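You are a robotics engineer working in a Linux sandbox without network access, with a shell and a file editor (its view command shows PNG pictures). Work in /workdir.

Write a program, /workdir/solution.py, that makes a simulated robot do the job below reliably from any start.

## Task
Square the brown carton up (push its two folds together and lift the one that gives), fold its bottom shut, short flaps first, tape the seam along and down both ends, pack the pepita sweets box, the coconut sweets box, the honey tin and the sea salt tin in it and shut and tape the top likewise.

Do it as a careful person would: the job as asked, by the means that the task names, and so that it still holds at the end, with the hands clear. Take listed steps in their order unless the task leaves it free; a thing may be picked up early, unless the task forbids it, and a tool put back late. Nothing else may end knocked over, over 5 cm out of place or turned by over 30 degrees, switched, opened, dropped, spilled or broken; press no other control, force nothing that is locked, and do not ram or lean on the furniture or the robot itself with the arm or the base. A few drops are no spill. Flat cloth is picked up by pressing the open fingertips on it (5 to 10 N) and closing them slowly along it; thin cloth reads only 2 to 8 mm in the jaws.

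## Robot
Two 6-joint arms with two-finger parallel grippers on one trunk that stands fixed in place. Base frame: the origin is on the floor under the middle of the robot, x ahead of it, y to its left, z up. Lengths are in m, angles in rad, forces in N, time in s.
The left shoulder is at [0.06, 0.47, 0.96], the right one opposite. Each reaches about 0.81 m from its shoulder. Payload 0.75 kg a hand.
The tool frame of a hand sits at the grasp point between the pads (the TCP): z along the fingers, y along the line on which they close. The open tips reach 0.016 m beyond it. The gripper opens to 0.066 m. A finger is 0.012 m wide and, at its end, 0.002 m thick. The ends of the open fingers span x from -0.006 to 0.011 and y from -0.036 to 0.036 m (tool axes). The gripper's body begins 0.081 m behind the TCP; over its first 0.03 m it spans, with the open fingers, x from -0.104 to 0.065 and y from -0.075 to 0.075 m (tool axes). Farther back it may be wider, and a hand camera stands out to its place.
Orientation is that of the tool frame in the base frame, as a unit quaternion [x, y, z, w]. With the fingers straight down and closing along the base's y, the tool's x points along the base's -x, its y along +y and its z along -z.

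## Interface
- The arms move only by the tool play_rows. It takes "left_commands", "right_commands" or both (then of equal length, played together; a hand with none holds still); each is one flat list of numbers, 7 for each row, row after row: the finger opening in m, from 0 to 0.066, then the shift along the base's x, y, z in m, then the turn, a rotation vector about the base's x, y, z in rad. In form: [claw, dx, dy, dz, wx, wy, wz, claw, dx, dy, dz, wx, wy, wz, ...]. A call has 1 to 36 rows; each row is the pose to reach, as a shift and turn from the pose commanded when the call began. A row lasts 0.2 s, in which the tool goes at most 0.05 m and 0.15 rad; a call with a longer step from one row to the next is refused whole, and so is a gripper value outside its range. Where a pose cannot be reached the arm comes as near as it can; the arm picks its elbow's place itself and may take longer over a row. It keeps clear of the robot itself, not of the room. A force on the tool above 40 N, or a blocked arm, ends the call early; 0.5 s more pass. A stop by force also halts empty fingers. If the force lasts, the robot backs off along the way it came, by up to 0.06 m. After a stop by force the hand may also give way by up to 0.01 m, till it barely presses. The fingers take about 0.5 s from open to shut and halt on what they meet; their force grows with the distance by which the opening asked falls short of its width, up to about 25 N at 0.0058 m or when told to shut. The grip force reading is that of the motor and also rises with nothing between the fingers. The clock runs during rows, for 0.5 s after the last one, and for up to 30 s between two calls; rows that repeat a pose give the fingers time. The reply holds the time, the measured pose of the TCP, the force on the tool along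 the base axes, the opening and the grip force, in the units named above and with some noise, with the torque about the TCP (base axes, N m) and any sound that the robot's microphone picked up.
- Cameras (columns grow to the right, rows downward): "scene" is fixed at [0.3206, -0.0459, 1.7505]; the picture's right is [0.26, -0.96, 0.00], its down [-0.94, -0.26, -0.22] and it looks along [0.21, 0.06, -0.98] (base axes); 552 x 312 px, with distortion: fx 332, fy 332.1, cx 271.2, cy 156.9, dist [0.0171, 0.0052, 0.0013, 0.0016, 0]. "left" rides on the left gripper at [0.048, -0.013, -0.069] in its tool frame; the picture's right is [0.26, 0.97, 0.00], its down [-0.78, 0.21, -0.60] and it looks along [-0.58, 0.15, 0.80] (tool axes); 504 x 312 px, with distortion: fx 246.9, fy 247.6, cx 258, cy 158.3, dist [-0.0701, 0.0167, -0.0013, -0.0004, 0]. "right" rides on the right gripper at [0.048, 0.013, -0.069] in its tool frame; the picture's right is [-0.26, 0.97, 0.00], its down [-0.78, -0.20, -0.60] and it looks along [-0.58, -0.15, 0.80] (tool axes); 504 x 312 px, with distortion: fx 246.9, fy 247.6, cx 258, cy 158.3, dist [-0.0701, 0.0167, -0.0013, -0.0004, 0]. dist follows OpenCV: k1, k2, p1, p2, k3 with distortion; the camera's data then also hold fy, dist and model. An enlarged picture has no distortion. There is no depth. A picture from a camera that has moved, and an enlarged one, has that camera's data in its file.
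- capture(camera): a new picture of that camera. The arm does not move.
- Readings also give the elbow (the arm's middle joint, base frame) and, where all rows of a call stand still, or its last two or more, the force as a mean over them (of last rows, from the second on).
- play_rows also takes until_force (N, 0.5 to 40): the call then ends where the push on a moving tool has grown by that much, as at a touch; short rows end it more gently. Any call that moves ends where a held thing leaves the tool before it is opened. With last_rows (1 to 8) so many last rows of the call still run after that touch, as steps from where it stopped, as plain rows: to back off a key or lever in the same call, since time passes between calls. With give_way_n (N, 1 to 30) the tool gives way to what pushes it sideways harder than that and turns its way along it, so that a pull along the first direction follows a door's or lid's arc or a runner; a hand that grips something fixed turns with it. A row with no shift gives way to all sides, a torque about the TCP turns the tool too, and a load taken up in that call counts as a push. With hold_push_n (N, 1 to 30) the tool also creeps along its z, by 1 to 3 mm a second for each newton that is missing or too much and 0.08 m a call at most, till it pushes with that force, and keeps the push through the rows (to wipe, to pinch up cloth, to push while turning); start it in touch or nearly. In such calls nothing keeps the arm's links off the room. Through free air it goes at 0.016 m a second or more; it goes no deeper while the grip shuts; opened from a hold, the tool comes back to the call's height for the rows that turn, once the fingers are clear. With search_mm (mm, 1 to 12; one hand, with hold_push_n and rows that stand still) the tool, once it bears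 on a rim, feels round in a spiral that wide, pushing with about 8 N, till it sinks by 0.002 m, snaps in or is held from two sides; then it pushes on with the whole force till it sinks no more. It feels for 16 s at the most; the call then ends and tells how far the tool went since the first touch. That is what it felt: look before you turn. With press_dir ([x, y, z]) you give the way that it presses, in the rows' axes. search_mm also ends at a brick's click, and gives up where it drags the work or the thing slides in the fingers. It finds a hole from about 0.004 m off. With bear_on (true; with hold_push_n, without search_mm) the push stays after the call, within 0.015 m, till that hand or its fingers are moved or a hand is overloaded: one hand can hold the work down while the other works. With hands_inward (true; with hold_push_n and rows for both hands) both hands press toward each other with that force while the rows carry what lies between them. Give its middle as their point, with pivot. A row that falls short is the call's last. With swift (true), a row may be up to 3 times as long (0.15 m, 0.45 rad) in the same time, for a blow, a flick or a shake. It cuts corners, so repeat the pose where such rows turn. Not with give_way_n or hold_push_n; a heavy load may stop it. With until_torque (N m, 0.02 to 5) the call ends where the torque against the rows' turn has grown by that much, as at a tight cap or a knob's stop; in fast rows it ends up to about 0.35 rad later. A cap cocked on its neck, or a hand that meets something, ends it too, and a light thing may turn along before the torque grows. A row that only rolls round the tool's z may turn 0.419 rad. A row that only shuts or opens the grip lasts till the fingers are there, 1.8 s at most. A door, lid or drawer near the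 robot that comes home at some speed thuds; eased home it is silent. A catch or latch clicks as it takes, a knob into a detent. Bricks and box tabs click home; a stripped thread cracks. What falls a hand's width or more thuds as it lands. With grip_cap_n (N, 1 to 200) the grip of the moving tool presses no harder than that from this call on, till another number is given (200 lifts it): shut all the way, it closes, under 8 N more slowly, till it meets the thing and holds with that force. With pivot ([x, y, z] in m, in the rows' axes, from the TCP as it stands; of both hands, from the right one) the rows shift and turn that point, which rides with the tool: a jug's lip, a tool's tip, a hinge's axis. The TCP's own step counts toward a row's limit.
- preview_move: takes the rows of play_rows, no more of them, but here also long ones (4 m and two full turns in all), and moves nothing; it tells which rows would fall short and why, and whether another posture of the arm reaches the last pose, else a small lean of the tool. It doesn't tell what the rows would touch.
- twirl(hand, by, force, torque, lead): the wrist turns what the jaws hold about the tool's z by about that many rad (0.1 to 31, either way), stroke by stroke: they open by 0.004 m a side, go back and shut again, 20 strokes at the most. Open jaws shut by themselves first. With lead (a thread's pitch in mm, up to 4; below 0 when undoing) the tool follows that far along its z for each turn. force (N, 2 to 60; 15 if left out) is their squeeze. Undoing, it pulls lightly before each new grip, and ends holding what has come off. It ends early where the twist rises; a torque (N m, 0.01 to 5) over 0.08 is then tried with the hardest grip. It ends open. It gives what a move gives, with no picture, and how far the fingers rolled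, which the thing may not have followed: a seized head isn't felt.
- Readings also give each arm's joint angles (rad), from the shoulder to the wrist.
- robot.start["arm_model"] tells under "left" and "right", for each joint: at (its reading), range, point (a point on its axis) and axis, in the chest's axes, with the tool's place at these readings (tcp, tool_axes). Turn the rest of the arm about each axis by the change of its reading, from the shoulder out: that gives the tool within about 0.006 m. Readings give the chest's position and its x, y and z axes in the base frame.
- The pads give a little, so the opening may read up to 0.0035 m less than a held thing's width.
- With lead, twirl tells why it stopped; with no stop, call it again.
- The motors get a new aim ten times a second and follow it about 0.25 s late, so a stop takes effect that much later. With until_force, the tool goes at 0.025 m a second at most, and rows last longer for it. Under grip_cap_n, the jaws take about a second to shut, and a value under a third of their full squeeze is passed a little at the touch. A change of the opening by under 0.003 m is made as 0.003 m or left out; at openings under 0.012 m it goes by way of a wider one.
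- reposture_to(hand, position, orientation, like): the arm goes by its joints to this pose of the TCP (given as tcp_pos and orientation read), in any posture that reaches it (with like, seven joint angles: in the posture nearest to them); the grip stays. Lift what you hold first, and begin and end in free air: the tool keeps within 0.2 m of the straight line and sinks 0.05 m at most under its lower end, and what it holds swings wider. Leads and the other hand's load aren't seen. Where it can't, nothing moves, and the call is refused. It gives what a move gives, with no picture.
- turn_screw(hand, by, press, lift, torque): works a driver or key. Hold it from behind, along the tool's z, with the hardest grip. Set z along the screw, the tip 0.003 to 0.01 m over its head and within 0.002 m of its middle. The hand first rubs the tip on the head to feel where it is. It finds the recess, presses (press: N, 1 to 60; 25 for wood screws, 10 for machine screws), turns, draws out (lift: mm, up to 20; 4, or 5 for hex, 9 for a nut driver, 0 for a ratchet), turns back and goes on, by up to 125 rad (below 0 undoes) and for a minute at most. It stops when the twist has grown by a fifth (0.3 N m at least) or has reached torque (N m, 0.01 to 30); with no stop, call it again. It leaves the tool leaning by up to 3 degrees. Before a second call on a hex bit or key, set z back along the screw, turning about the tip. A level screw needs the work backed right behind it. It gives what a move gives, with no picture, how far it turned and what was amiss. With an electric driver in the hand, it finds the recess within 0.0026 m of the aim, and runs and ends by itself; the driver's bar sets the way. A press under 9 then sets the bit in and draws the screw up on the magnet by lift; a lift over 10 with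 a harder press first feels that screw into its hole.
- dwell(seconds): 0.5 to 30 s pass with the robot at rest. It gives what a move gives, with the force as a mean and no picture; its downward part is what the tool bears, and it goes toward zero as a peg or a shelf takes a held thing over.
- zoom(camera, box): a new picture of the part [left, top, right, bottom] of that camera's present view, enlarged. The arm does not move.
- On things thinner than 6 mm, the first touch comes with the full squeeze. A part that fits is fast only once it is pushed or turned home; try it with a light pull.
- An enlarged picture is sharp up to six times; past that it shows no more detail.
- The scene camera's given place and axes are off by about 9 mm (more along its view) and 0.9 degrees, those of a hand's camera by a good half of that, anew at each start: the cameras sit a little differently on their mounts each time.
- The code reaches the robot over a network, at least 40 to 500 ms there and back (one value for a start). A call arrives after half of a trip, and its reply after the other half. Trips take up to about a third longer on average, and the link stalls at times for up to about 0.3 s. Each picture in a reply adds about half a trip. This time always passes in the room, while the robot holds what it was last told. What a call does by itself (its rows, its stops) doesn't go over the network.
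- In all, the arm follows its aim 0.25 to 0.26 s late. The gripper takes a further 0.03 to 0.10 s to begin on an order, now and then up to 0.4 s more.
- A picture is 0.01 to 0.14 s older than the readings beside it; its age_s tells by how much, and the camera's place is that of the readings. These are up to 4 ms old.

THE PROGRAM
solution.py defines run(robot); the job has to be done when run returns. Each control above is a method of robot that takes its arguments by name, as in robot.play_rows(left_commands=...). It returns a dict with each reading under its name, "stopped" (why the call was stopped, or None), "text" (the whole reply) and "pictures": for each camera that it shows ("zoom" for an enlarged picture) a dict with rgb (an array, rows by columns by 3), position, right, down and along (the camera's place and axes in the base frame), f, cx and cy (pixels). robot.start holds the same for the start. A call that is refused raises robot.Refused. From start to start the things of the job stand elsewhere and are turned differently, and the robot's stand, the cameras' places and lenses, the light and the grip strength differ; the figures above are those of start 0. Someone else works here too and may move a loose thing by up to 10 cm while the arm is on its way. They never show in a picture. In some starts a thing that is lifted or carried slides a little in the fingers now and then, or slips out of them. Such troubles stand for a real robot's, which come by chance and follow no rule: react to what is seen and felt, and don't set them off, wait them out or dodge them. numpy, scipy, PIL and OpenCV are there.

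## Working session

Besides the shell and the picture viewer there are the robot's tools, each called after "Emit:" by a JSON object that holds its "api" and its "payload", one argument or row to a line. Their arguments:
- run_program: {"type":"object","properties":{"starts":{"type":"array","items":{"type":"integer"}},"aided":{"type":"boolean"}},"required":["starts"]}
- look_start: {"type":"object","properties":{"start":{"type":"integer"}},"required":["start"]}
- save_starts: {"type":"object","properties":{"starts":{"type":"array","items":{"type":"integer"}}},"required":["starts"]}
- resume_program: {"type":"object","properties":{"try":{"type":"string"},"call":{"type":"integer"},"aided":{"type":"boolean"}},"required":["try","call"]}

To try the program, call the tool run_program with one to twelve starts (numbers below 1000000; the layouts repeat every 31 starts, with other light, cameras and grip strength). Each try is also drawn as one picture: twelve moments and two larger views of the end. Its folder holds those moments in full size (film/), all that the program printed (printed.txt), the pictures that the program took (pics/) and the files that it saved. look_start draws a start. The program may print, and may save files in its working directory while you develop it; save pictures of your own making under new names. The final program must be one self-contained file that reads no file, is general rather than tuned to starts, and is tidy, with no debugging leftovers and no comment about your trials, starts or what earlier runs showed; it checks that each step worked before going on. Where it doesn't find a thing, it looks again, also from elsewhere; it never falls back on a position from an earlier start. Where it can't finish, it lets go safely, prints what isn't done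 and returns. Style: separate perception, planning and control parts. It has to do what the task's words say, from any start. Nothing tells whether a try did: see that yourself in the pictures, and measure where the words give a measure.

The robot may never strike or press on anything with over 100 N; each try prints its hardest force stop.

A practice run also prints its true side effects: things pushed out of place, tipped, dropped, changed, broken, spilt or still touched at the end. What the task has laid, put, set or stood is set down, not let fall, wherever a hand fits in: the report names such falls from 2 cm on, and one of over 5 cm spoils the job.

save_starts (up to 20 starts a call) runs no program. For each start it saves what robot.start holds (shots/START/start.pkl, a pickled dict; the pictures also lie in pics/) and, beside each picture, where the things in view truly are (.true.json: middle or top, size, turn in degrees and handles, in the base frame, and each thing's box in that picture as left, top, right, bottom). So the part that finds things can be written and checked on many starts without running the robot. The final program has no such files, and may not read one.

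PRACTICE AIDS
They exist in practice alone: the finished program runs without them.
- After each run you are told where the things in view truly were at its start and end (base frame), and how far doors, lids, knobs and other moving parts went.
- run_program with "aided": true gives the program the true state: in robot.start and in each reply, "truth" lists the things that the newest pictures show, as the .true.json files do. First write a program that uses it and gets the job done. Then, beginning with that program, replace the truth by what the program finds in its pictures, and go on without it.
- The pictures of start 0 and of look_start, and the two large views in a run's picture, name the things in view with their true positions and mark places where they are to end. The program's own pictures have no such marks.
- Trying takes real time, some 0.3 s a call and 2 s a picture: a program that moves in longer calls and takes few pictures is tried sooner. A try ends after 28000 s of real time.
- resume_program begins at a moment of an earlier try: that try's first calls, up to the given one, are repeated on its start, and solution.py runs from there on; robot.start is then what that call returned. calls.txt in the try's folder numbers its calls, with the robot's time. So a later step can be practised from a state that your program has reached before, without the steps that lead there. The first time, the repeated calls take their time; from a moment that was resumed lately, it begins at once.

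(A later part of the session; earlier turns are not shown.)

View /tmp/v.png

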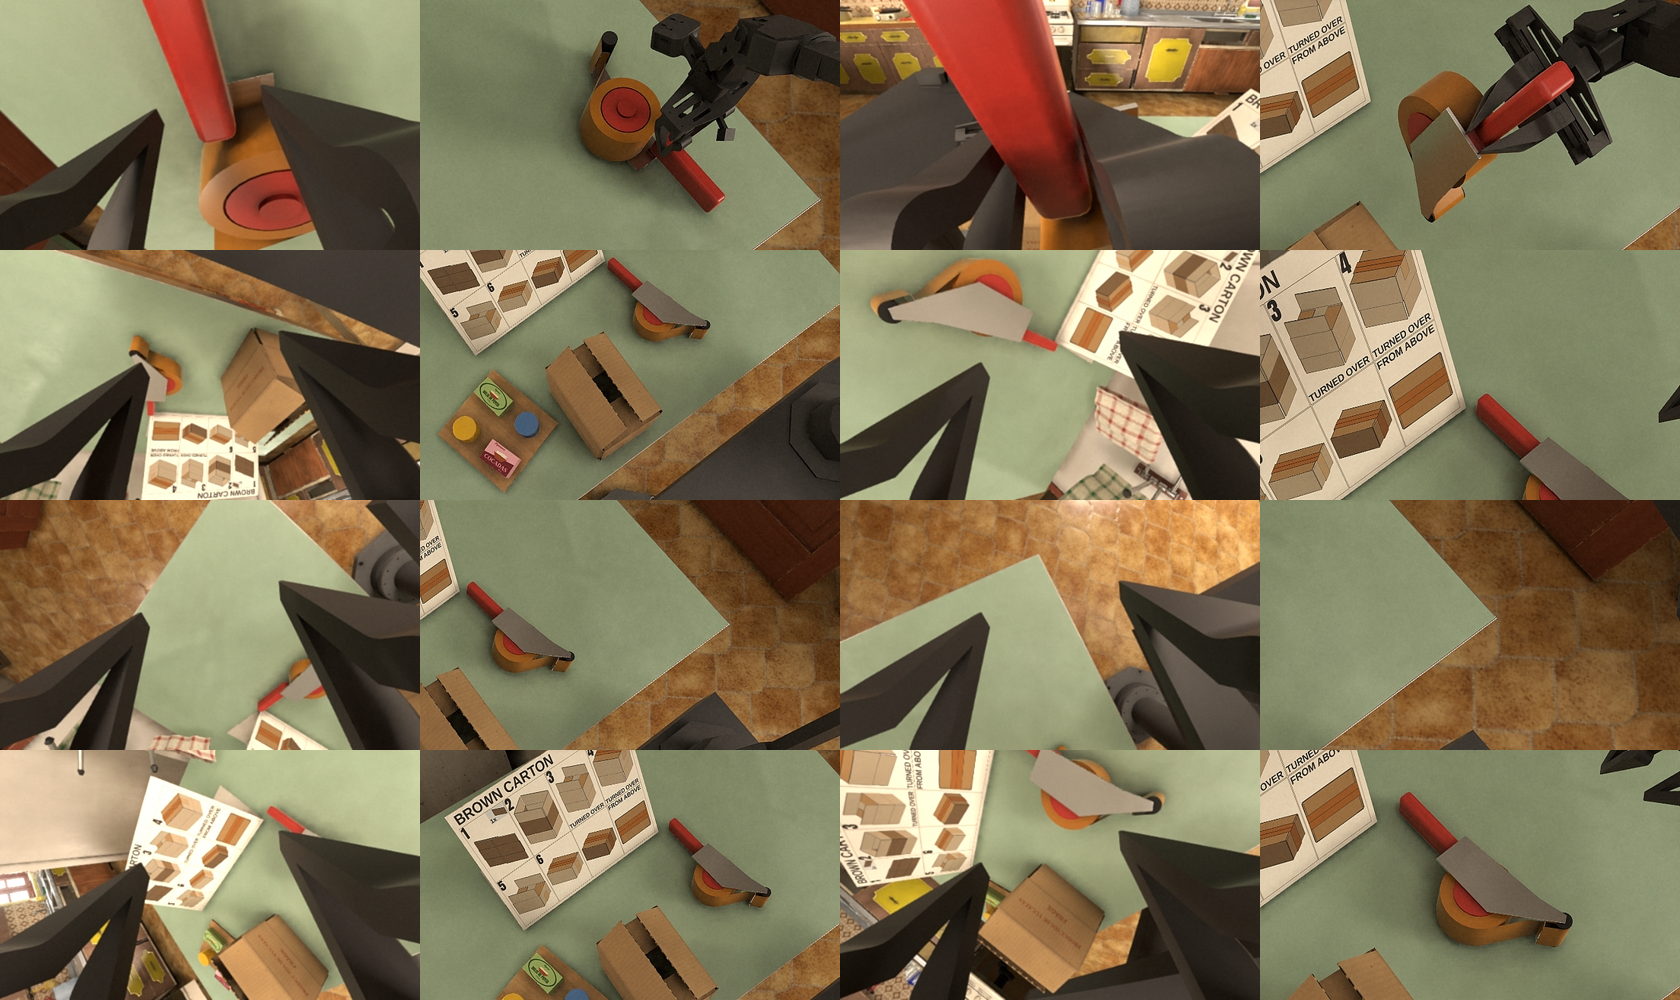

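```bash
cd /workdir; cat part/7_job.py
```

```text
# ======================================================================================================
# The job
# ======================================================================================================

TRIES = 5


class Job:
    def __init__(self, robot):
        self.rig = Rig(robot)
        self.planner = Planner(self.rig.arms)
        self.lookout = Lookout(self.rig, self.planner)
        self.left, self.right = self.rig.arms.values()
        self.plans = Plans(self.planner, NOMINAL_TABLE_Z, 0.0)
        self.carton = self.gun_home = self.gun_place = None
        self.gun_fallen = False
        self.setbacks = self.strips = 0

    def attempt(self, step, *arguments):
        """Do a step. After a setback the hands withdraw, and the step begins again from what is seen then."""
        for self.setbacks in range(TRIES):
            try:
                step(*arguments)
                return True
            except Setback as setback:
                print(f'Setback: {setback}')
                self.withdraw()
        return False

    def withdraw(self):
        for side, arm in self.rig.arms.items():
            with contextlib.suppress(Setback):
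                if arm.width > arm.opening + 0.0005:
                    self.rig.grip(side, min(arm.width + 0.02, OPEN))
                arm.hold_nothing()
                self.rig.move(side, self.plans.retreat(side, arm.goal, arm.opening), 0.06)
            with contextlib.suppress(Setback):
                self.lookout.go(side, RESTING)

    def approach(self, side, path, opening, touching=('carton',)):
        """Bring a hand to the start of a path, in a posture from which it can follow all of it."""
        ease, q = self.planner.rated(side, path, opening, touching)
        if ease < -0.3:
            raise Setback(f'the {side} hand has no room or reach')
        self.rig.arms[side].opening = opening
        self.lookout.go(side, q)

    def grasp(self, side, name, path, opening, width, force=200, clear=0.06):
        """Close a hand on a thing of about this width at the start of the path along which it is to go."""
        self.approach(side, joined(backed(path[0], clear), path), opening, [name, 'carton'])
        self.rig.move(side, backed(path[0], 0.8 * clear))
        self.rig.settle(side)
        self.lookout.confirm(name, [side])
        self.rig.move(side, path[0], 0.06)
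        self.rig.settle(side)
        if name in GOODS:
            self.lookout.confirm(name, [side])
        self.rig.grip(side, 0, force)
        if abs(self.rig.arms[side].width + 0.002 - width) > 0.005:
            raise Setback(f'the {side} hand has missed the {name}')

    def let_go(self, side, opening, clear=0.06):
        self.rig.grip(side, opening)
        self.rig.move(side, backed(self.rig.arms[side].goal, clear))

    def drag(self, side, name, path, opening, force=6):
        """Press the fingertips on a thing and draw it along. Gives the shift."""
        self.approach(side, hovering(path), opening, [name])
        self.lookout.confirm(name, [side])
        self.rig.move(side, path[0], 0.06)
        self.rig.move(side, path[0], push=-force * Z)
        self.rig.move(side, path, 0.06, -force * Z)
        self.rig.move(side, raised(path[-1], 0.05))
        return path[-1] @ inverse(path[0])

    def squeeze(self, paths, force, speed=0.05):
        """Lead both hands along their paths while they push toward each other. Gives their distance."""
        toward = unit(place_of(joined(paths['right'])[-1] - joined(paths['left'])[-1]))
        self.rig.follow(paths, speed, {'left': force * toward, 'right': -force * toward})
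        return length(place_of(self.left.pose - self.right.pose))

    def look_around(self):
        self.lookout.survey()
        self.plans = Plans(self.planner, self.lookout.table_z, self.lookout.table_front)
        self.gun_home = self.gun_place = self.lookout.poses['tape gun']

    def find_carton(self, *how, **options):
        self.lookout.note('carton', self.carton.shape, self.carton.pose)
        self.carton = self.lookout.find_carton(self.carton, *how, **options)

    def find_gun(self):
        """The tape gun's pose. If it has fallen, it is first brought back to its place and onto its plate."""
        if not self.gun_fallen:
            yaws = yaw_of(self.lookout.poses['tape gun']) + np.arange(-50, 51, 10)
            with contextlib.suppress(Unseen):
                return self.lookout.find('tape gun', TAPE_GUN, ['right'], yaws, 0.17, 0.43)
        self.gun_fallen = True
        for _ in range(7):
            gun, roll = self.lookout.find_fallen_gun(self.gun_place)
            if not roll and length(place_of(gun - self.gun_place)) < 0.1 and abs(yaw_of(gun)) < 30:
                self.gun_fallen = False
                return gun
            self.lookout.note('tape gun', resting_gun(roll), self.fetch_gun(gun, roll))
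        raise Setback('the tape gun cannot be set right')

    def fetch_gun(self, gun, roll):
        """Slide and tip a fallen tape gun by its handle, or draw it nearer if that is out of reach. Gives where to."""
        try:
            spot, path = self.plans.righting_gun(gun, roll, self.gun_place)
        except Setback:
            return self.drag('right', 'tape gun', self.plans.drawing_gun(gun, roll, self.gun_place), 0.035, 10) @ gun
        self.grasp('right', 'tape gun', path, 0.052, 0.034 if roll % 180 else 0.024)
        self.rig.move('right', path, 0.06)
        self.let_go('right', 0.052)
        return spot

    def slide_gun(self, gun, spot):
        path = slid(gun, spot) @ ON_HANDLE
        self.grasp('right', 'tape gun', path, 0.05, 0.024)
        self.rig.move('right', path)
        self.let_go('right', 0.05)
        self.lookout.note('tape gun', TAPE_GUN, spot)

    def make_room(self):
        gun = self.find_gun()
        self.gun_place = self.plans.gun_aside(gun)
        self.slide_gun(gun, self.gun_place)

    def feel_table(self, poses):
        """How much higher than expected each hand, with its closed tips, finds the table under its pose."""
        level = self.lookout.table_z + 0.0012
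        down = {side: raised(pose, level - 0.002 - pose[2, 3]) for side, pose in poses.items()}
        self.rig.follow(down, 0.05)
        self.rig.follow(down, pushes=dict.fromkeys(poses, -5 * Z))
        return {side: self.rig.arms[side].pose[2, 3] - level for side in poses}

    def square_up(self):
        flat = self.lookout.find('carton', FLAT_CARTON, SIDES, range(-45, 46, 6), 0.2)
        drag = self.plans.dragging_flat(flat)
        if drag is not None:
            self.lookout.note('carton', FLAT_CARTON, self.drag('right', 'carton', drag, OPEN) @ flat)
            flat = self.lookout.find('carton', FLAT_CARTON, SIDES, range(-45, 46, 6), 0.2)
        bed, holds = self.plans.squaring(flat, self.plans.work_pose(ON_FLAPS))
        for side in SIDES:
            self.approach(side, squaring(side, holds[side], flat, bed), 0)
        self.lookout.confirm('carton', [])
        mark('folds')  # dev
        lifts = self.feel_table({side: flat @ in_fold(side, holds[side][0], gap=0.014) for side in SIDES})
        lifts['right'] += (0, -0.0015, 0.0015)[self.setbacks % 3]

        def folds(wall, gap=0.0):
            return {side: raised(flat @ in_fold(side, holds[side][0], wall, gap=gap), lifts[side]) for side in SIDES}

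        for gap in (0.009, 0.005):
            self.rig.follow(folds(2, gap), 0.03)
            self.rig.settle(*SIDES, tolerance=0.0007)
        misses = dict.fromkeys(SIDES, 0.0)
        for _ in range(3):
            self.rig.follow({side: raised(path, -misses[side]) for side, path in folds(2, (0.005, -0.001)).items()}, 0.02)
            errors = {side: self.rig.arms[side].pose[2, 3] - pose[2, 3] for side, pose in folds(2).items()}
            print('seat', [round(float(e * 1e3), 1) for e in errors.values()], end=' ')  # dev
            if max(map(abs, errors.values())) < 0.0008:
                break
            misses = {side: misses[side] + 0.8 * errors[side] for side in SIDES}
        span = self.squeeze({side: raised(path, -misses[side]) for side, path in folds([2, 2, 2, 2.5]).items()}, 12)
        self.squeeze(folds(15), 12, 0.025)
        gain = span - self.squeeze(folds(30), 8)
        state('30 %.4f %.4f' % (span, gain))  # dev
        if not 0.004 < gain < 0.022:
            self.squeeze(folds([15, 3]), 8)
            self.squeeze(folds(2, 0.01), 0)
            raise Setback('the fold has not given')
        self.squeeze(folds([40, 50]), 4)
        self.squeeze(folds([60, 70, LIFTED]), 4)
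        paths = {side: overbending(side, holds[side], flat, bed) for side in SIDES}
        for i, force in enumerate((4, 4, 4, 2, 1, 0, 0)):
            self.squeeze({side: raised(paths[side][i], lifts[side]) for side in SIDES}, force, 0.07)
            if i == 2:
                self.rig.wait(12)
        self.rig.follow({side: backed(arm.goal, 0.04) for side, arm in self.rig.arms.items()})
        self.carton = Carton(bed @ LYING)

    def stand_up(self):
        standing = Carton(self.plans.work_pose(ON_FLAPS))
        self.find_carton(others=[standing] * bool(self.setbacks))
        if not self.carton.stands:
            lying, path = self.carton, self.plans.stand_up(self.carton, standing.pose)
            self.grasp('right', 'carton', path, 0.04, CARD, clear=0.045)
            self.rig.move('right', path, 0.08)
            state('up')  # dev
            self.let_go('right', 0.03, 0.045)
            self.carton = standing
            self.find_carton(others=[lying])
        if not self.carton.stands:
            raise Setback('the carton has fallen back')

    def begin(self, name):
        """Bring the hand that does a stroke over its start. Gives the rest of its path."""
        side, opening = STROKES[name][:2]
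        path = self.carton.pose @ self.plans.stroke(name, self.carton.pose)
        self.approach(side, path, opening)
        self.rig.settle(side)
        return path[1:]

    def bear_down(self, side, path, pushes):
        """Lead a hand that pushes on a flap through its poses, harder where it lags behind."""
        for pose, push in zip(path, pushes):
            for effort in (1, 1.35):
                self.rig.move(side, pose, 0.05, effort * (push if np.ndim(push) else -push * Z))
                lag = self.rig.arms[side].pose[2, 3] - pose[2, 3]
                if lag < 0.007:
                    break
            if lag > 0.016:
                raise Setback('a flap has jammed')

    def fold_long(self, flap, path):
        borne = np.array(RIGHT_FOLD)[:, :1] > self.carton.upper[flap] - 15 * (self.carton.upper[flap] < 15)
        self.bear_down(SIDES[flap == RIGHT], path, borne * LONG_PUSHES @ (self.carton.pose @ HINGES[flap])[:3, :3].T)
        self.note_flaps({flap: 90})

    def note_flaps(self, angles):
        self.carton = self.carton._replace(upper=tuple(angles.get(*item) for item in enumerate(self.carton.upper)))
        self.lookout.note('carton', self.carton.shape, self.carton.pose)

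    def fold_short(self, flap, name):
        side, path = STROKES[name].side, self.begin(name)
        self.lookout.confirm('carton', [])
        self.bear_down(side, path, SHORT_PUSHES)
        self.rig.move(side, easing_off(path))
        self.note_flaps({flap: 48})
        self.find_carton(SIDES, 0.05)
        compare('creased'); mark('creased')  # dev
        if self.carton.upper[flap] < 30:
            raise Setback(f'could not {name}')

    def nip_near_flap(self, deeper):
        """Bend the near flap so far into the carton that it springs back no farther than to shut."""
        path = raised(self.begin('nip the near flap'), -deeper)
        self.lookout.confirm('carton', ['right'])
        self.rig.move('right', path[:3], 0.06)
        self.bear_down('right', path[3:5], (4, 4))
        self.rig.settle('right', tolerance=0.002)
        self.rig.move('right', path[4], push=-2 * Z)
        self.rig.grip('right', 0.017)
        self.rig.wait(6)
        state('nipped %.4f' % self.right.width)  # dev
        self.rig.grip('right', ASTRIDE)
        self.rig.move('right', raised(path[4], 0.1))
        self.note_flaps({NEAR: 90})
        self.find_carton(SIDES, 0.05)
        compare('nipped'); mark('nipped')  # dev

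    def fold_short_flaps(self, height):
        for flap, name in ((FAR, 'fold the far flap'), (NEAR, 'fold the near flap')):
            if self.carton.upper[flap] < 30:
                self.keep_in_reach(height)
                self.fold_short(flap, name)
        for deeper in (0, 0.004, 0.008, 0.012):
            if self.carton.upper[NEAR] < 85:
                self.keep_in_reach(height)
                self.nip_near_flap(deeper)
        if self.carton.upper[NEAR] < 84:
            raise Setback('the near flap does not stay down')
        self.keep_in_reach(height, late=True)

    def hold_far_flap(self):
        """The right hand brings the far flap down while the left backs the carton. Gives where it came from."""
        back, far = self.begin('back the carton'), self.begin('hold the far flap')
        start = self.right.goal
        self.lookout.confirm('carton', ['right'])
        self.rig.move('left', back, 0.05)
        self.bear_down('right', far, (0, 0, 1, 3, 4.5))
        self.rig.settle('right', tolerance=0.002)
        self.rig.move('left', backed(back[-1], 0.03))
        self.note_flaps({FAR: 95})
        return start

    def fold_long_flaps(self):
        """Fold the left flap onto the far one while that is held down, then the right flap, which then holds both."""
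        way_out = self.hold_far_flap() if self.carton.upper[RIGHT] < 25 else None
        left = self.begin('fold the left flap')
        if self.carton.upper[LEFT] < 33:
            self.fold_long(LEFT, left)
            self.rig.move('left', left[len(LEFT_FOLD):-5], 0.07)
        self.bear_down('left', left[-5:], (0, 0, 2, 4, 7))
        self.note_flaps({FAR: 90, LEFT: 90})
        state('locked')  # dev
        if way_out is not None:
            self.rig.move('right', joined(backed(self.right.goal, 0.04), raised(way_out, 0.01)))
        self.fold_long(RIGHT, self.begin('fold the right flap'))
        self.rig.follow({'left': raised(left[-1], 0.025), 'right': self.right.goal}, 0.04, {'right': -13 * Z})

    def hold_flaps(self):
        """The left hand takes over holding the long flaps shut. Gives its later way aside, in the carton's frame."""
        path = self.begin('hold the flaps')
        way_aside = inverse(self.carton.pose) @ path[1:]
        self.bear_down('left', path[:1], [4])
        self.rig.follow({'left': self.left.goal, 'right': self.right.goal}, pushes={'left': -14 * Z})
        self.rig.move('right', self.plans.retreat('right', self.right.goal, 0) if self.right.opening else
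                      raised(self.right.goal, 0.06))
        state('held')  # dev
        self.find_carton(['right'], 0.03)
        if min(self.carton.upper[LEFT::2]) < 68:
            raise Setback('a long flap has sprung open')
        return way_aside

    def tape_seam(self, way_aside):
        taper = Taper(self.lookout, self.carton.pose, (0, 0.005, -0.005)[self.setbacks % 3])
        try:
            self.use_gun(taper, self.carton.pose @ way_aside)
        except Slip:
            print('The tape gun has slipped from the hand.')
            self.gun_fallen = True
            self.lookout.lose('tape gun', place_of(self.right.pose))
            self.withdraw()
            with contextlib.suppress(Setback):
                self.find_gun()
            self.withdraw()
        self.strips += taper.parted
        if not taper.parted or not taper.unbroken and self.strips < 2:      # a second strip need only mend the first
            raise Setback('the strip of tape is not whole')
        self.find_carton()
        if not self.lookout.sees_tape(self.carton):
            raise Setback('the tape has gaps')

    def use_gun(self, taper, way_aside):
        """Take up the tape gun, lay a strip and put the gun down, the last also after a setback."""
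        pose, gun = self.carton.pose, self.find_gun()
        spot = self.plans.hoisting_spot(gun, pose)
        sliding, rising = slid(gun, spot) @ ON_HANDLE, hoisting(spot) @ ON_HANDLE
        there, back = carrying_gun(spot, pose)
        self.grasp('right', 'tape gun', joined(sliding, rising, there, pose @ taping(), back), 0.05, 0.024)
        self.lookout.forget('tape gun')
        self.rig.move('right', sliding)
        self.bear_gun(0.4, rising[:-1])
        self.bear_gun(1, joined(rising[-1], there))
        mark('hoisted')  # dev
        try:
            if self.lookout.gun_slide():
                raise Setback('the tape gun has slid in the fingers')
            self.lay_tape(taper, way_aside)
        except Slip:
            raise
        except Setback as setback:
            print(f'Setback: {setback}')
            self.bear_gun(1, raised(self.right.goal, max(back[0, 2, 3] - self.right.goal[2, 3], 0.01)))
        self.rig.move('left', raised(self.left.goal, 0.06))
        self.put_gun_down(back, rising, sliding)
        self.lookout.note('tape gun', TAPE_GUN, gun)

    def put_gun_down(self, back, rising, sliding):
        def slide():
            return inverse(ON_HANDLE) @ shift(-self.lookout.gun_slide()) @ ON_HANDLE

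        self.bear_gun(1, back @ slide())
        lying = joined(rising[::-1], sliding[::-1]) @ slide()
        self.bear_gun(1, lying[0])
        self.bear_gun(0.4, lying[1:len(rising) - 1])
        self.bear_gun(0, lying[len(rising) - 1:])
        self.let_go('right', 0.05)

    def lay_tape(self, taper, way_aside):
        legs = self.plans.tape_legs(self.carton.pose)
        print('flat', legs['down'][0][2], end=' ')  # dev
        if abs(taper.line_up(legs['beside'])) > 8 and self.setbacks < 2:
            raise Setback('the tape gun hangs askew')
        taper.line_up(legs['to the far wall'], swivel=1.3, lean=7)
        taper.roll(legs['up'], -X, 5.4)
        taper.line_up(legs['to the top'])
        taper.roll(legs['over'], -Z, 8.3)
        self.rig.move('left', self.left.goal)
        self.rig.move('left', way_aside, 0.06)
        taper.roll(legs['along'], -Z, 8.3)
        taper.roll_out(legs['to the edge'], 8.3)
        taper.line_up(legs['to the near wall'])
        taper.roll(legs['down'], X, 5.4)
        taper.cut(legs['cut'])
        taper.fly(legs['off'], joined_on=False)

    def put_gun_back(self):
        for _ in range(3):
            gun = self.find_gun()
            if length(place_of(gun - self.gun_home)) < 0.015 and abs(yaw_of(gun @ inverse(self.gun_home))) < 8:
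                return
            self.slide_gun(gun, self.gun_home)
        raise Setback('the tape gun is not in its place')

    def bear_gun(self, share, path):
        """Move the right hand while it bears this share of the tape gun's weight."""
        self.right.load, self.right.carried = [(6, share * GUN_MASS, GUN_BALANCE)], CARRIED_GUN if share else ()
        self.right.contact = place_of(inverse(ON_HANDLE) @ ROLLER) * bool(share)
        self.rig.move('right', path, 0.08)

    def turn_over(self):
        if self.setbacks:
            self.find_carton()
        if self.carton.lower == SHUT:
            return
        end, paths = self.plans.turning(self.carton.pose)
        for side, opening in zip(SIDES, (0, OPEN)):
            self.approach(side, joined(*paths[side]), opening)
        self.rig.follow({side: paths[side][0][1] for side in SIDES})
        self.rig.settle(*SIDES)
        self.lookout.confirm('carton', [])
        self.rig.follow({side: paths[side][0][2] for side in SIDES}, 0.04)
        span = self.squeeze({side: paths[side][0][[2, 2]] for side in SIDES}, 7)
        state('squeezed %.4f' % span)  # dev
        if self.squeeze({side: paths[side][1][:8] for side in SIDES}, 7, 0.07) < span - 0.015:
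            raise Setback('the carton has slipped from between the hands')
        state('turned %.4f' % length(place_of(self.left.pose - self.right.pose)))  # dev
        self.carton = Carton(end, lower=SHUT)
        self.squeeze({side: paths[side][1][8] for side in SIDES}, 7, 0.04)
        self.rig.follow({side: paths[side][1][9] for side in SIDES}, 0.05)
        self.rig.follow({side: paths[side][1][10] for side in SIDES})
        self.find_carton()

    def move_carton(self, end):
        path = self.plans.shifting(self.carton, end)
        self.grasp('right', 'carton', path, 0.04, CARD)
        self.rig.move('right', path, 0.07)
        self.rig.settle('right')
        self.let_go('right', 0.03)
        self.carton = self.carton._replace(pose=end)
        self.find_carton()
        compare('moved'); mark('moved')  # dev

    def move_for_packing(self):
        if self.setbacks:
            self.find_carton()
        self.move_carton(self.plans.packing_pose())

    def keep_in_reach(self, height, late=False):
        """Bring the carton to the best place for the work, unless it stands nearly as well."""
        ease = self.plans.work_ease(self.carton.pose, late)
        if ease < 0.3:
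            best = self.plans.work_pose(height, late)
            if ease < 0.3 * self.plans.work_ease(best, late):
                self.move_carton(best)

    def seal(self, height):
        self.strips *= bool(self.setbacks)
        if self.gun_fallen:
            self.find_gun()
        if self.setbacks or height == ON_BOTTOM:
            held = self.carton
            self.note_flaps({flap: min(held.upper[flap], SPRUNG) for flap in (LEFT, RIGHT)})
            self.find_carton(others=[held] * (held.upper != self.carton.upper))
        if max(self.carton.upper[LEFT::2]) < 25:
            self.fold_short_flaps(height)
        self.fold_long_flaps()
        mark('shut')  # dev
        self.tape_seam(self.hold_flaps())

    @contextlib.contextmanager
    def carrying(self, side, name, path):
        """Take one of the goods at the path's start. After a setback it is set down there again."""
        self.grasp(side, name, path, OPEN, np.ptp(GOODS[name].corners[:, 1]), 9 if name.endswith('box') else 16)
        arm = self.rig.arms[side]
        try:
            yield
        except Setback:
            if arm.width > 0.02:
                self.rig.move(side, joined(raised(arm.goal, path[1, 2, 3] - arm.goal[2, 3]), path[1::-1]), 0.06)
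            raise

    def hand_over(self, name, pose):
        self.lookout.go('right', RESTING)
        if not self.plans.grips(name, pose):
            self.lookout.note_good(name, self.drag('left', name, self.plans.dragging_box(name, pose), 0.035) @ pose)
            pose = self.lookout.find_good(name, ['left'])
        path = self.plans.handing_over(name, pose, self.carton.pose)
        with self.carrying('left', name, path):
            self.rig.move('left', path[:-1], 0.08)
            self.rig.move('left', path[-1], 0.05, -2 * Z)
        self.let_go('left', OPEN)
        self.lookout.note_good(name, path[-1] @ inverse(path[0]) @ pose)

    def put_in(self, name):
        self.lookout.go('left', RESTING)
        path = self.plans.pack(name, self.lookout.find_good(name, ['right']), self.carton.pose)
        with self.carrying('right', name, path):
            self.rig.move('right', path[:3], 0.08)
            self.rig.settle('right')
            self.lookout.confirm('carton', [])
            mark('over')  # dev
            self.bear_down('right', path[3:], (0, 0, 0, 0))
            self.rig.settle('right', tolerance=0.002)
        state('low %.4f' % self.right.width); goods(name)  # dev
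        self.rig.grip('right', self.right.width + 0.01)
        self.rig.move('right', joined(raised(path[-1], 0.03), path[4:1:-1]))

    def pack(self, name):
        if self.setbacks:
            self.find_carton()
        with contextlib.suppress(Unseen):      # what is not on the table any more may be in the carton
            pose = self.lookout.find_good(name, ['left'])
            if self.plans.within_reach(name, pose, self.carton.pose) < 0.4:
                self.hand_over(name, pose)
            self.put_in(name)
        self.find_carton(['right'], 0.03)
        self.lookout.find_packed(name)
        goods(name); mark(name)  # dev

    def steps(self):
        yield 'find the things', self.look_around
        yield 'make room', self.make_room
        yield 'square the carton up', self.square_up
        yield 'stand it up', self.stand_up
        yield 'shut and tape its bottom', self.seal, ON_FLAPS
        yield 'turn it over', self.turn_over
        yield 'move it to be packed', self.move_for_packing
        for name in SLOTS:
            yield f'pack the {name}', self.pack, name
        yield 'shut and tape its top', self.seal, ON_BOTTOM
        yield 'put the tape gun back', self.put_gun_back

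    def run(self):
        steps = list(self.steps())
        while steps and self.attempt(*steps[0][1:]):
            mark(steps[0][0]); compare(steps[0][0][:12])  # dev
            print(f'Done: {steps.pop(0)[0]}')
        self.withdraw()
        print('Not done: ' + '; '.join(step[0] for step in steps) if steps else 'The carton is packed and taped shut.')


def run(robot):
    Job(robot).run()
```

```bash
cd /workdir; cat tools/lib.py | head -80; sed -n '/^class View/,/^def /p' part/1_perception.py | head -90; sed -n '/^def located/,/^def [a-z]*(/p' part/2_shapes.py; sed -n '/^def leaflet_extent/,/^def [a-z_]*(/p' part/*.py; cat runs/091_start22/pics/403_zoom.json; cat runs/091_start22/pics/402_right.json
```

```text
import glob, json, pickle, os, sys, time
for _f in sorted(glob.glob('/workdir/part/*.py')):
    exec(compile(open(_f).read(), _f, 'exec'))
np.set_printoptions(precision=4, suppress=True, linewidth=200)
def rundir(n, st=None): return glob.glob('/workdir/runs/%03d_%s' % (n, '*' if st is None else 'start%d' % st))[0]
def save(path, ims, cols=3):
    h, w = max(i.shape[0] for i in ims), max(i.shape[1] for i in ims)
    ims = [np.pad(i, [(0, h - i.shape[0]), (0, w - i.shape[1]), (0, 0)]) for i in ims]
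    ims += [ims[0] * 0] * (-len(ims) % cols)
    cv2.imwrite(path, np.vstack([np.hstack(ims[i:i + cols]) for i in range(0, len(ims), cols)])[:, :, ::-1])
def overlay(view, shape, im=None, k=1):
    im = cv2.resize(view.rgb, None, fx=k, fy=k, interpolation=cv2.INTER_CUBIC) if im is None else im
    used, _, ev = edge_evidence(shape, view, 0.006)
    P = np.vstack([moved(p, s.edges[:, 0]) for s, p in shape])[used]
    for (u, v), e in zip((view.pixels(P) + 0.5) * k - 0.5, ev[:, 25:36].max(1, initial=0)):
        cv2.circle(im, (int(u * 16), int(v * 16)), 12, (0, 255, 255) if e > 0.25 else (255, 0, 255), -1, cv2.LINE_AA, 4)
    return im
import io, zlib
class _U(pickle.Unpickler):
    def persistent_load(self, k): return globals().get(k)
def thaw(b): return _U(io.BytesIO(zlib.decompress(b))).load()
def load(n, st=None): return thaw(open(rundir(n, st) + '/log.bin', 'rb').read())
def views(n, st=None, lo=0, hi=9999):
    """{call: View}"""
    out = {}; es = [e for e in load(n, st)[0] if 'view' in e]
    fs = sorted(glob.glob(rundir(n, st) + '/pics/*.png'), key=lambda f: int(os.path.basename(f).split('_')[0]))[-len(es):]
    for e, f in zip(es, fs):
        if lo <= e['n'] <= hi:
            v = out[e['n']] = e['view']; v.rgb = cv2.imread(f)[:, :, ::-1].copy(); v.smooth = cv2.GaussianBlur(v.rgb.astype(np.float32) / 255, (0, 0), 0.7); v.entry = e
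    return out
def job_at(n, st, call=None):
    marks = load(n, st)[1]; return thaw(marks[call or max(marks)])[0]
class View:
    """A picture with its camera's pose, and what stood in front of the things when it was taken."""

    def __init__(self, picture, camera, joints=None):
        self.camera, self.joints = camera, joints
        self.rgb = np.ascontiguousarray(picture['rgb'], np.uint8)
        self.size = vec(self.rgb.shape[1], self.rgb.shape[0])
        self.focal = vec(picture['f'], picture.get('fy') or picture['f'])
        self.middle = vec(picture['cx'], picture['cy'])
        self.distortion = np.zeros(5) if picture.get('dist') is None else vec(*picture['dist'])
        self.told_pose = at(picture['position'])
        axes = np.column_stack([picture['right'], picture['down'], picture['along']])
        self.told_pose[:3, :3] = Rotation.from_matrix(axes).as_matrix()
        self.pose = self.told_pose
        self.balls = np.zeros((0, 3)), np.zeros(0)
        self.screens = []
        self.smooth = cv2.GaussianBlur(self.rgb.astype(np.float32) / 255, (0, 0), 0.7)
        self._colours = {}

    @property
    def eye(self):
        return place_of(self.pose)

    def pixels(self, points):
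        local = (points - self.eye) @ self.pose[:3, :3]
        x, y = np.moveaxis(local[..., :2] / np.maximum(local[..., 2:], 1e-4), -1, 0).clip(-9, 9)
        k1, k2, p1, p2, _ = self.distortion
        r2 = np.minimum(x * x + y * y, 2.5)
        gain = 1 + k1 * r2 + k2 * r2 * r2 + 2 * p1 * y + 2 * p2 * x
        return np.stack([x * gain + p2 * r2, y * gain + p1 * r2], -1) * self.focal + self.middle

    def slopes(self, pixels):
        """The directions of the pixels' rays, as x / z and y / z in the camera's axes."""
        lens = np.eye(3)
        lens[:2, :2], lens[:2, 2] = np.diag(self.focal), self.middle
        return cv2.undistortPoints(np.asarray(pixels, float)[:, None], lens, self.distortion)[:, 0]

    def sees(self, points):
        """Whether each point is in the picture and not behind the robot or a screen."""
        pixels = self.pixels(points)
        rays = points - self.eye
        seen = ((pixels > 2) & (pixels < self.size - 3)).all(-1) & (rays @ self.pose[:3, 2] > 0.02)
        centres, radii = self.balls[0] - self.eye, self.balls[1] * 1.15
        apart = length(centres) > radii + 0.012
        centres, radii = centres[apart], radii[apart]
        along = unit(rays) @ centres.T
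        crossed = (length(centres) ** 2 - along ** 2 < radii ** 2) & (along > 0) & (along < length(rays)[:, None])
        for solid, pose in self.screens:
            seen &= ~(solid.entry(pose, self.eye, points) < 1)
        return seen & ~crossed.any(1)

    def colour(self, name):
        """How well each pixel has the colour, from 0 to 1. Glare and sheen make colours paler."""
        if name not in self._colours:
            hue, saturation, brightness = cv2.split(cv2.cvtColor(self.smooth, cv2.COLOR_RGB2HSV))
            hues, saturations, brightnesses = COLOURS[name]
            glare = within(brightness, 0.985, 2, 0.02)
            sheen = within(brightness, 0.68, 2, 0.15) * (name == 'red')
            leeway = np.ptp(hues) / 2 + (0 if name == 'table' else 20) * glare
            self._colours[name] = (within(wrapped(hue - np.mean(hues)), -leeway, leeway, 5)
                                   * within(saturation * (1 + 0.6 * np.maximum(glare, sheen)), saturations[0], 9, 0.07)
                                   * within(saturation, -9, saturations[1], 0.07)
                                   * within(brightness, *brightnesses, 0.06)).astype(np.float32)
        return self._colours[name]


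def sampled(image, pixels):
def located(shape, views, around, radius, yaws, step=0.01, height_doubt=1e-4):
    """Search for an upright thing near a point. Gives its pose and how well it matches, from 0 to 1."""
    offsets = np.arange(-round(radius / step), round(radius / step) + 1) * step
    tries = np.array(list(itertools.product(offsets, offsets, [0], yaws))) + np.r_[around, 0]
    votes = spotted(shape, upright(*tries.T), views)
    found, enough = [], 0.75 * votes.max()
    while not found or len(found) < 4 and votes.max() > enough:
        start = tries[votes.argmax()]
        votes[length((tries - start) / [0.03, 0.03, 1, 35]) < 1] = 0
        numbers, _, support = fitted(lambda values: placed(shape, upright(*values)), start,
                                     (0.015, 0.015, height_doubt, 12 if len(yaws) > 1 else 0.01), views)
        edges = support[:, 0].sum() / (support[:, 1].sum() + 10)
        found.append((upright(*numbers), math.sqrt(edges * spotted(shape, upright(*numbers)[None], views)[0])))
    return max(found, key=lambda pose_and_match: pose_and_match[1])


def displacement(shape, views):
def leaflet_extent(marks, table_point):
    """A box round the leaflet that leans back behind the work: its corners and its pose."""
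    offsets = marks - table_point
    marks = marks[(offsets > (0.1, -0.45, 0.06)).all(1) & (offsets < (0.5, 0.45, 0.35)).all(1)]
    if len(marks) < 20:
        return [(0.17, -0.3, 0), (0.5, 0.3, 0.3)], at(table_point)
    terms, weights = np.c_[np.ones(len(marks)), marks[:, 2] - table_point[2]], np.ones(len(marks))
    for _ in range(6):
        foot, lean = np.linalg.lstsq(terms * weights[:, None], marks[:, 0] * weights, rcond=None)[0]
        weights = 1 / (1 + ((terms @ (foot, lean) - marks[:, 0]) / 0.015) ** 2)
    right, left = np.percentile(marks[weights > 0.3, 1], (2, 98))
    pose = shift(foot, 0, table_point[2]) @ about_y(math.degrees(math.atan(lean)))
    return [(-0.005, right - 0.04, 0), (0.2, left + 0.04, 0.33)], pose


# ======================================================================================================
# Planning: reach, clearance and ways through free air
# ======================================================================================================

class Setback(Exception):
    """Something did not go as planned."""


class Unseen(Setback):
    """A thing is not found."""


SIDES = ('left', 'right')
STRAIGHT_WRIST = 0.22      # nearer than this to straight, the wrist cannot follow rows
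EASY = 0.8
RESTING = vec(0.1, -0.5, 1.9, 0, 1.4, 0)
ROBOT_STAND = {'platform': ((-0.4, -0.72, 0.79), (0.18, 0.72, 0.833)), 'mast': ((-0.4, -0.2, 0.8), (0.0, 0.2, 2.0))}


class Planner:
    """Knows what stands in the room, as boxes, and finds what the arms can do among it."""

    def __init__(self, arms):
        self.arms = arms
        self.boxes = {}
        self.random = np.random.default_rng(0)
        for name, corners in ROBOT_STAND.items():
            self.put(name, corners)

    def put(self, name, corners, pose=np.eye(4)):
        low, high = np.min(corners, 0), np.max(corners, 0)
        self.boxes[name] = [(inverse(pose @ at((low + high) / 2)), (high - low) / 2)]

    def put_shape(self, name, shape):
        self.boxes[name] = [(inverse(pose @ at(solid.corners.mean(0))), np.ptp(solid.corners, axis=0) / 2)
                            for solid, pose in shape]

    def forget(self, name):
        self.boxes.pop(name, None)

    def distances(self, points, ignored=()):
        """How far each point is from the nearest thing."""
        nearest = np.full(points.shape[:-1], np.inf)
        for name in self.boxes.keys() - set(ignored):
            for into, half in self.boxes[name]:
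                beyond = np.abs(points @ into[:3, :3].T + into[:3, 3]) - half
                nearest = np.minimum(nearest, length(np.maximum(beyond, 0)) + np.minimum(beyond.max(-1), 0))
        return nearest

    def gaps(self, side, q, opening, touching=(), other_arm=False, carried=()):
        """For each posture, how far each of the arm's balls is from the room, from the arm and from the other arm."""
        arm = self.arms[side]
        centres, radii = arm.kinematics.balls(q, opening, carried or arm.carried)
        gaps = self.distances(centres, touching) + 0.02 * bool(touching) * (radii <= 0.01)
        foot = length(centres[..., 9:, :] - place_of(arm.kinematics.mount) + 0.1 * Z) - 0.115
        upper_arm = (length(centres[..., 9:, None, :] - centres[..., None, :4, :]) - radii[:4]).min(-1)
        gaps[..., 9:] = np.min([gaps[..., 9:], foot, upper_arm], 0)
        if other_arm:
            others, other_radii = self.arms[SIDES[side == 'left']].balls()
            gaps = np.minimum(gaps, (length(centres[..., None, :] - others) - other_radii).min(-1) - 0.01)
        return gaps - radii

    def clearance(self, *arguments, **options):
        return self.gaps(*arguments, **options).min(-1)

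    def rated(self, side, path, opening, touching=(), carried=()):
        """The ease of a hand's path, up to 1 and below 0 if it cannot be done, and the posture to begin in."""
        path = np.reshape(path, (-1, 4, 4))
        arm, options = self.arms[side], [(-9.0, -9.0, None)]
        for q in arm.kinematics.postures(filled_in([np.concatenate([path[:1], path])], 0.02, 6)[0]):
            if np.isfinite(q).all():
                slack = min((q - JOINT_LOW).min() - 0.03, (JOINT_HIGH - q).min() - 0.03,
                            2 * (np.abs(q[:, 4]).min() - STRAIGHT_WRIST), 1 - np.abs(np.diff(q, axis=0)).max())
                ease = min(slack / 0.25, 1)
                if ease > -1:
                    ease = min(ease, self.clearance(side, q, opening, touching, carried=carried).min() / 0.02)
                options.append((ease - 0.02 * np.abs(q[0] - arm.q).max(), ease, q[0]))
        return max(options, key=lambda option: option[0])[1:]

    def route(self, side, goal):
        """Postures that lead through free air from the arm's present one to the goal."""
        arm = self.arms[side]
        ends = np.array([arm.goal_q, goal])
        end_gaps = self.gaps(side, ends, arm.opening, other_arm=True)

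        def free(q, margin):
            near_ends = (end_gaps - 0.003 + 0.03 * length(q[:, None] - ends)[..., None]).min(1)
            return (self.gaps(side, q, arm.opening, other_arm=True) > np.minimum(margin, near_ends)).all(1)

        for count, margin in ((0, 0.028), (150, 0.028), (400, 0.022), (700, 0.012), (700, 0.003)):
            nodes = ends[0] + self.random.uniform(-0.2, 1.2, (count, 1)).clip(0, 1) * (ends[1] - ends[0])
            nodes += self.random.normal(size=(count, 6)) * self.random.uniform(0.05, 0.7, (count, 1))
            usable = ((nodes > JOINT_LOW + 0.1) & (nodes < JOINT_HIGH - 0.1)).all(1) & (np.abs(nodes[:, 4]) > 0.35)
            nodes = np.vstack([ends, nodes[usable & free(nodes, margin + 0.01)]])
            costs = length((nodes[:, None] - nodes) * [1, 1, 1, 0.5, 0.5, 0.3]) + 0.05
            checked = set()
            for _ in range(600):
                after = dijkstra(costs, indices=1, return_predecessors=True)[1]
                if after[0] < 0:
                    break
                way = [0]
                while way[-1] != 1:
                    way.append(after[way[-1]])
                for i, j in set(zip(way, way[1:])) - checked:
                    checked.add((i, j))
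                    if not free(np.linspace(nodes[i], nodes[j], 2 + int(costs[i, j] / 0.03)), margin).all():
                        costs[i, j] = costs[j, i] = 0
                if costs[way[:-1], way[1:]].all():
                    return nodes[way]
        raise Setback(f'no free way for the {side} arm')

    def viewpoints(self, side, target, near, far, count=20000):
        """Free postures in which the hand's camera has the target in sight, and the camera's places."""
        low, high = vec(-0.6, -0.9, 0.7, -2.2, 0.45, -2.6), vec(1.3, 0.8, 2.5, 2.2, 1.9, 2.6)
        q = self.random.uniform(low, high, (count, 6))
        hands = self.arms[side].kinematics.hand(q)
        eyes = moved(hands, [(0.046, 0, -0.085)])[:, 0]
        gaze = hands[:, :3, :3] @ unit(vec(-0.36, -0.08 * self.arms[side].kinematics.mirror, 0.93))
        distance = length(target - eyes)
        good = ((unit(target - eyes) * gaze).sum(1) > 0.96) & (distance > near) & (distance < far)
        good[good] = self.clearance(side, q[good], OPEN, other_arm=True) > 0.04
        return q[good], eyes[good]

    def tour(self, side, targets, stops):
        """So many viewpoints for each target, as different as can be in every joint, in a short order."""
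        chosen = [self.arms[side].q]
        for q in [self.viewpoints(side, target, 0.3, 0.62, 60000)[0] for target in targets] * stops:
            chosen.append(q[length((q[:, None] - chosen) / q.std(0)).min(1).argmax()])
        ordered = [chosen.pop(0)]
        while chosen:
            ordered.append(chosen.pop(length(np.array(chosen) - ordered[-1]).argmin()))
        return ordered[1:]


def least(eases):
{"position": [0.2677, 0.0833, 1.6847], "right": [-0.5678, -0.8231, 0.0], "down": [-0.7991, 0.5513, -0.2397], "along": [0.1973, -0.1361, -0.9708], "f": 544.8, "cx": 280.6, "cy": 284.8, "age_s": 0.113}{"position": [0.4827, -0.4971, 1.2375], "right": [-0.6314, -0.3583, -0.6878], "down": [-0.6899, 0.6644, 0.2874], "along": [0.354, 0.6559, -0.6667], "f": 246.9, "cx": 258.0, "cy": 158.3, "fy": 247.6, "dist": [-0.0701, 0.0167, -0.0013, -0.0004, 0], "model": "radial", "age_s": 0.105}
```

```bash
cd /workdir; cat tools/mk; cat tools/from; ls part tools; cat part/8* part/9* 2>/dev/null | head -220
```

```text
#!/usr/bin/env python3
"""mk final | mk [exp.py] [run[/start]:call]  -> solution.py"""
import sys, base64, py_compile
exec(open('/workdir/tools/lib.py').read()); os.chdir('/workdir')
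src = ''.join(open(f).read() for f in sorted(glob.glob('part/*.py')))
if 'final' in sys.argv:
    src = ''.join(l for l in src.splitlines(True) if not l.rstrip().endswith('# dev')).rstrip() + '\n'
else:
    res = []
    for a in sys.argv[1:]:
        if ':' in a:
            r, n = a.split(':'); r = tuple(map(int, r.split('/')))
            log, marks = load(*r); res.append((int(n), base64.b64encode(marks[max(m for m in marks if m <= int(n))]), max(e.get('t', 0) for e in log if e['n'] <= int(n))))
    src += 'RESUME = %r\nJOB_LINE, DEV_LINE = %d, %d\n' % (res, src[:src.index('class Job')].count('\n'), src.count('\n'))
    src += ''.join(open(f).read() for f in ['tools/dev.py'] + [a for a in sys.argv[1:] if a.endswith('.py')])
open('solution.py', 'w').write(src); py_compile.compile('solution.py', doraise=True)
#!/bin/bash
# from STEP run/start:call...  (0 find 1 room 2 square 3 stand 4 bottom 5 turn 6 move 7-10 pack 11 top)
n=$1; shift; sed "s/FIRST/$n/" /workdir/exp/s7.py > /tmp/from.py; /workdir/tools/mk /tmp/from.py "$@"
part:
0_geometry.py
1_perception.py
2_shapes.py
3_planning.py
4_strokes.py
4z_plans.py
5_control.py
6_lookout.py
7_job.py

tools:
ba.py
dev.py
dry
dryall
dryr
ed.py
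fine.py
fit.py
from
gundata.py
gundetail.py
gunforce.py
gunsum.py
guntrace.py
guny.py
last
lib.py
mk
mock.py
mont.py
nearwall.py
pk.py
slides.py
sum
tapes.py
trace.py
unroll.py
util.py
world.py
```

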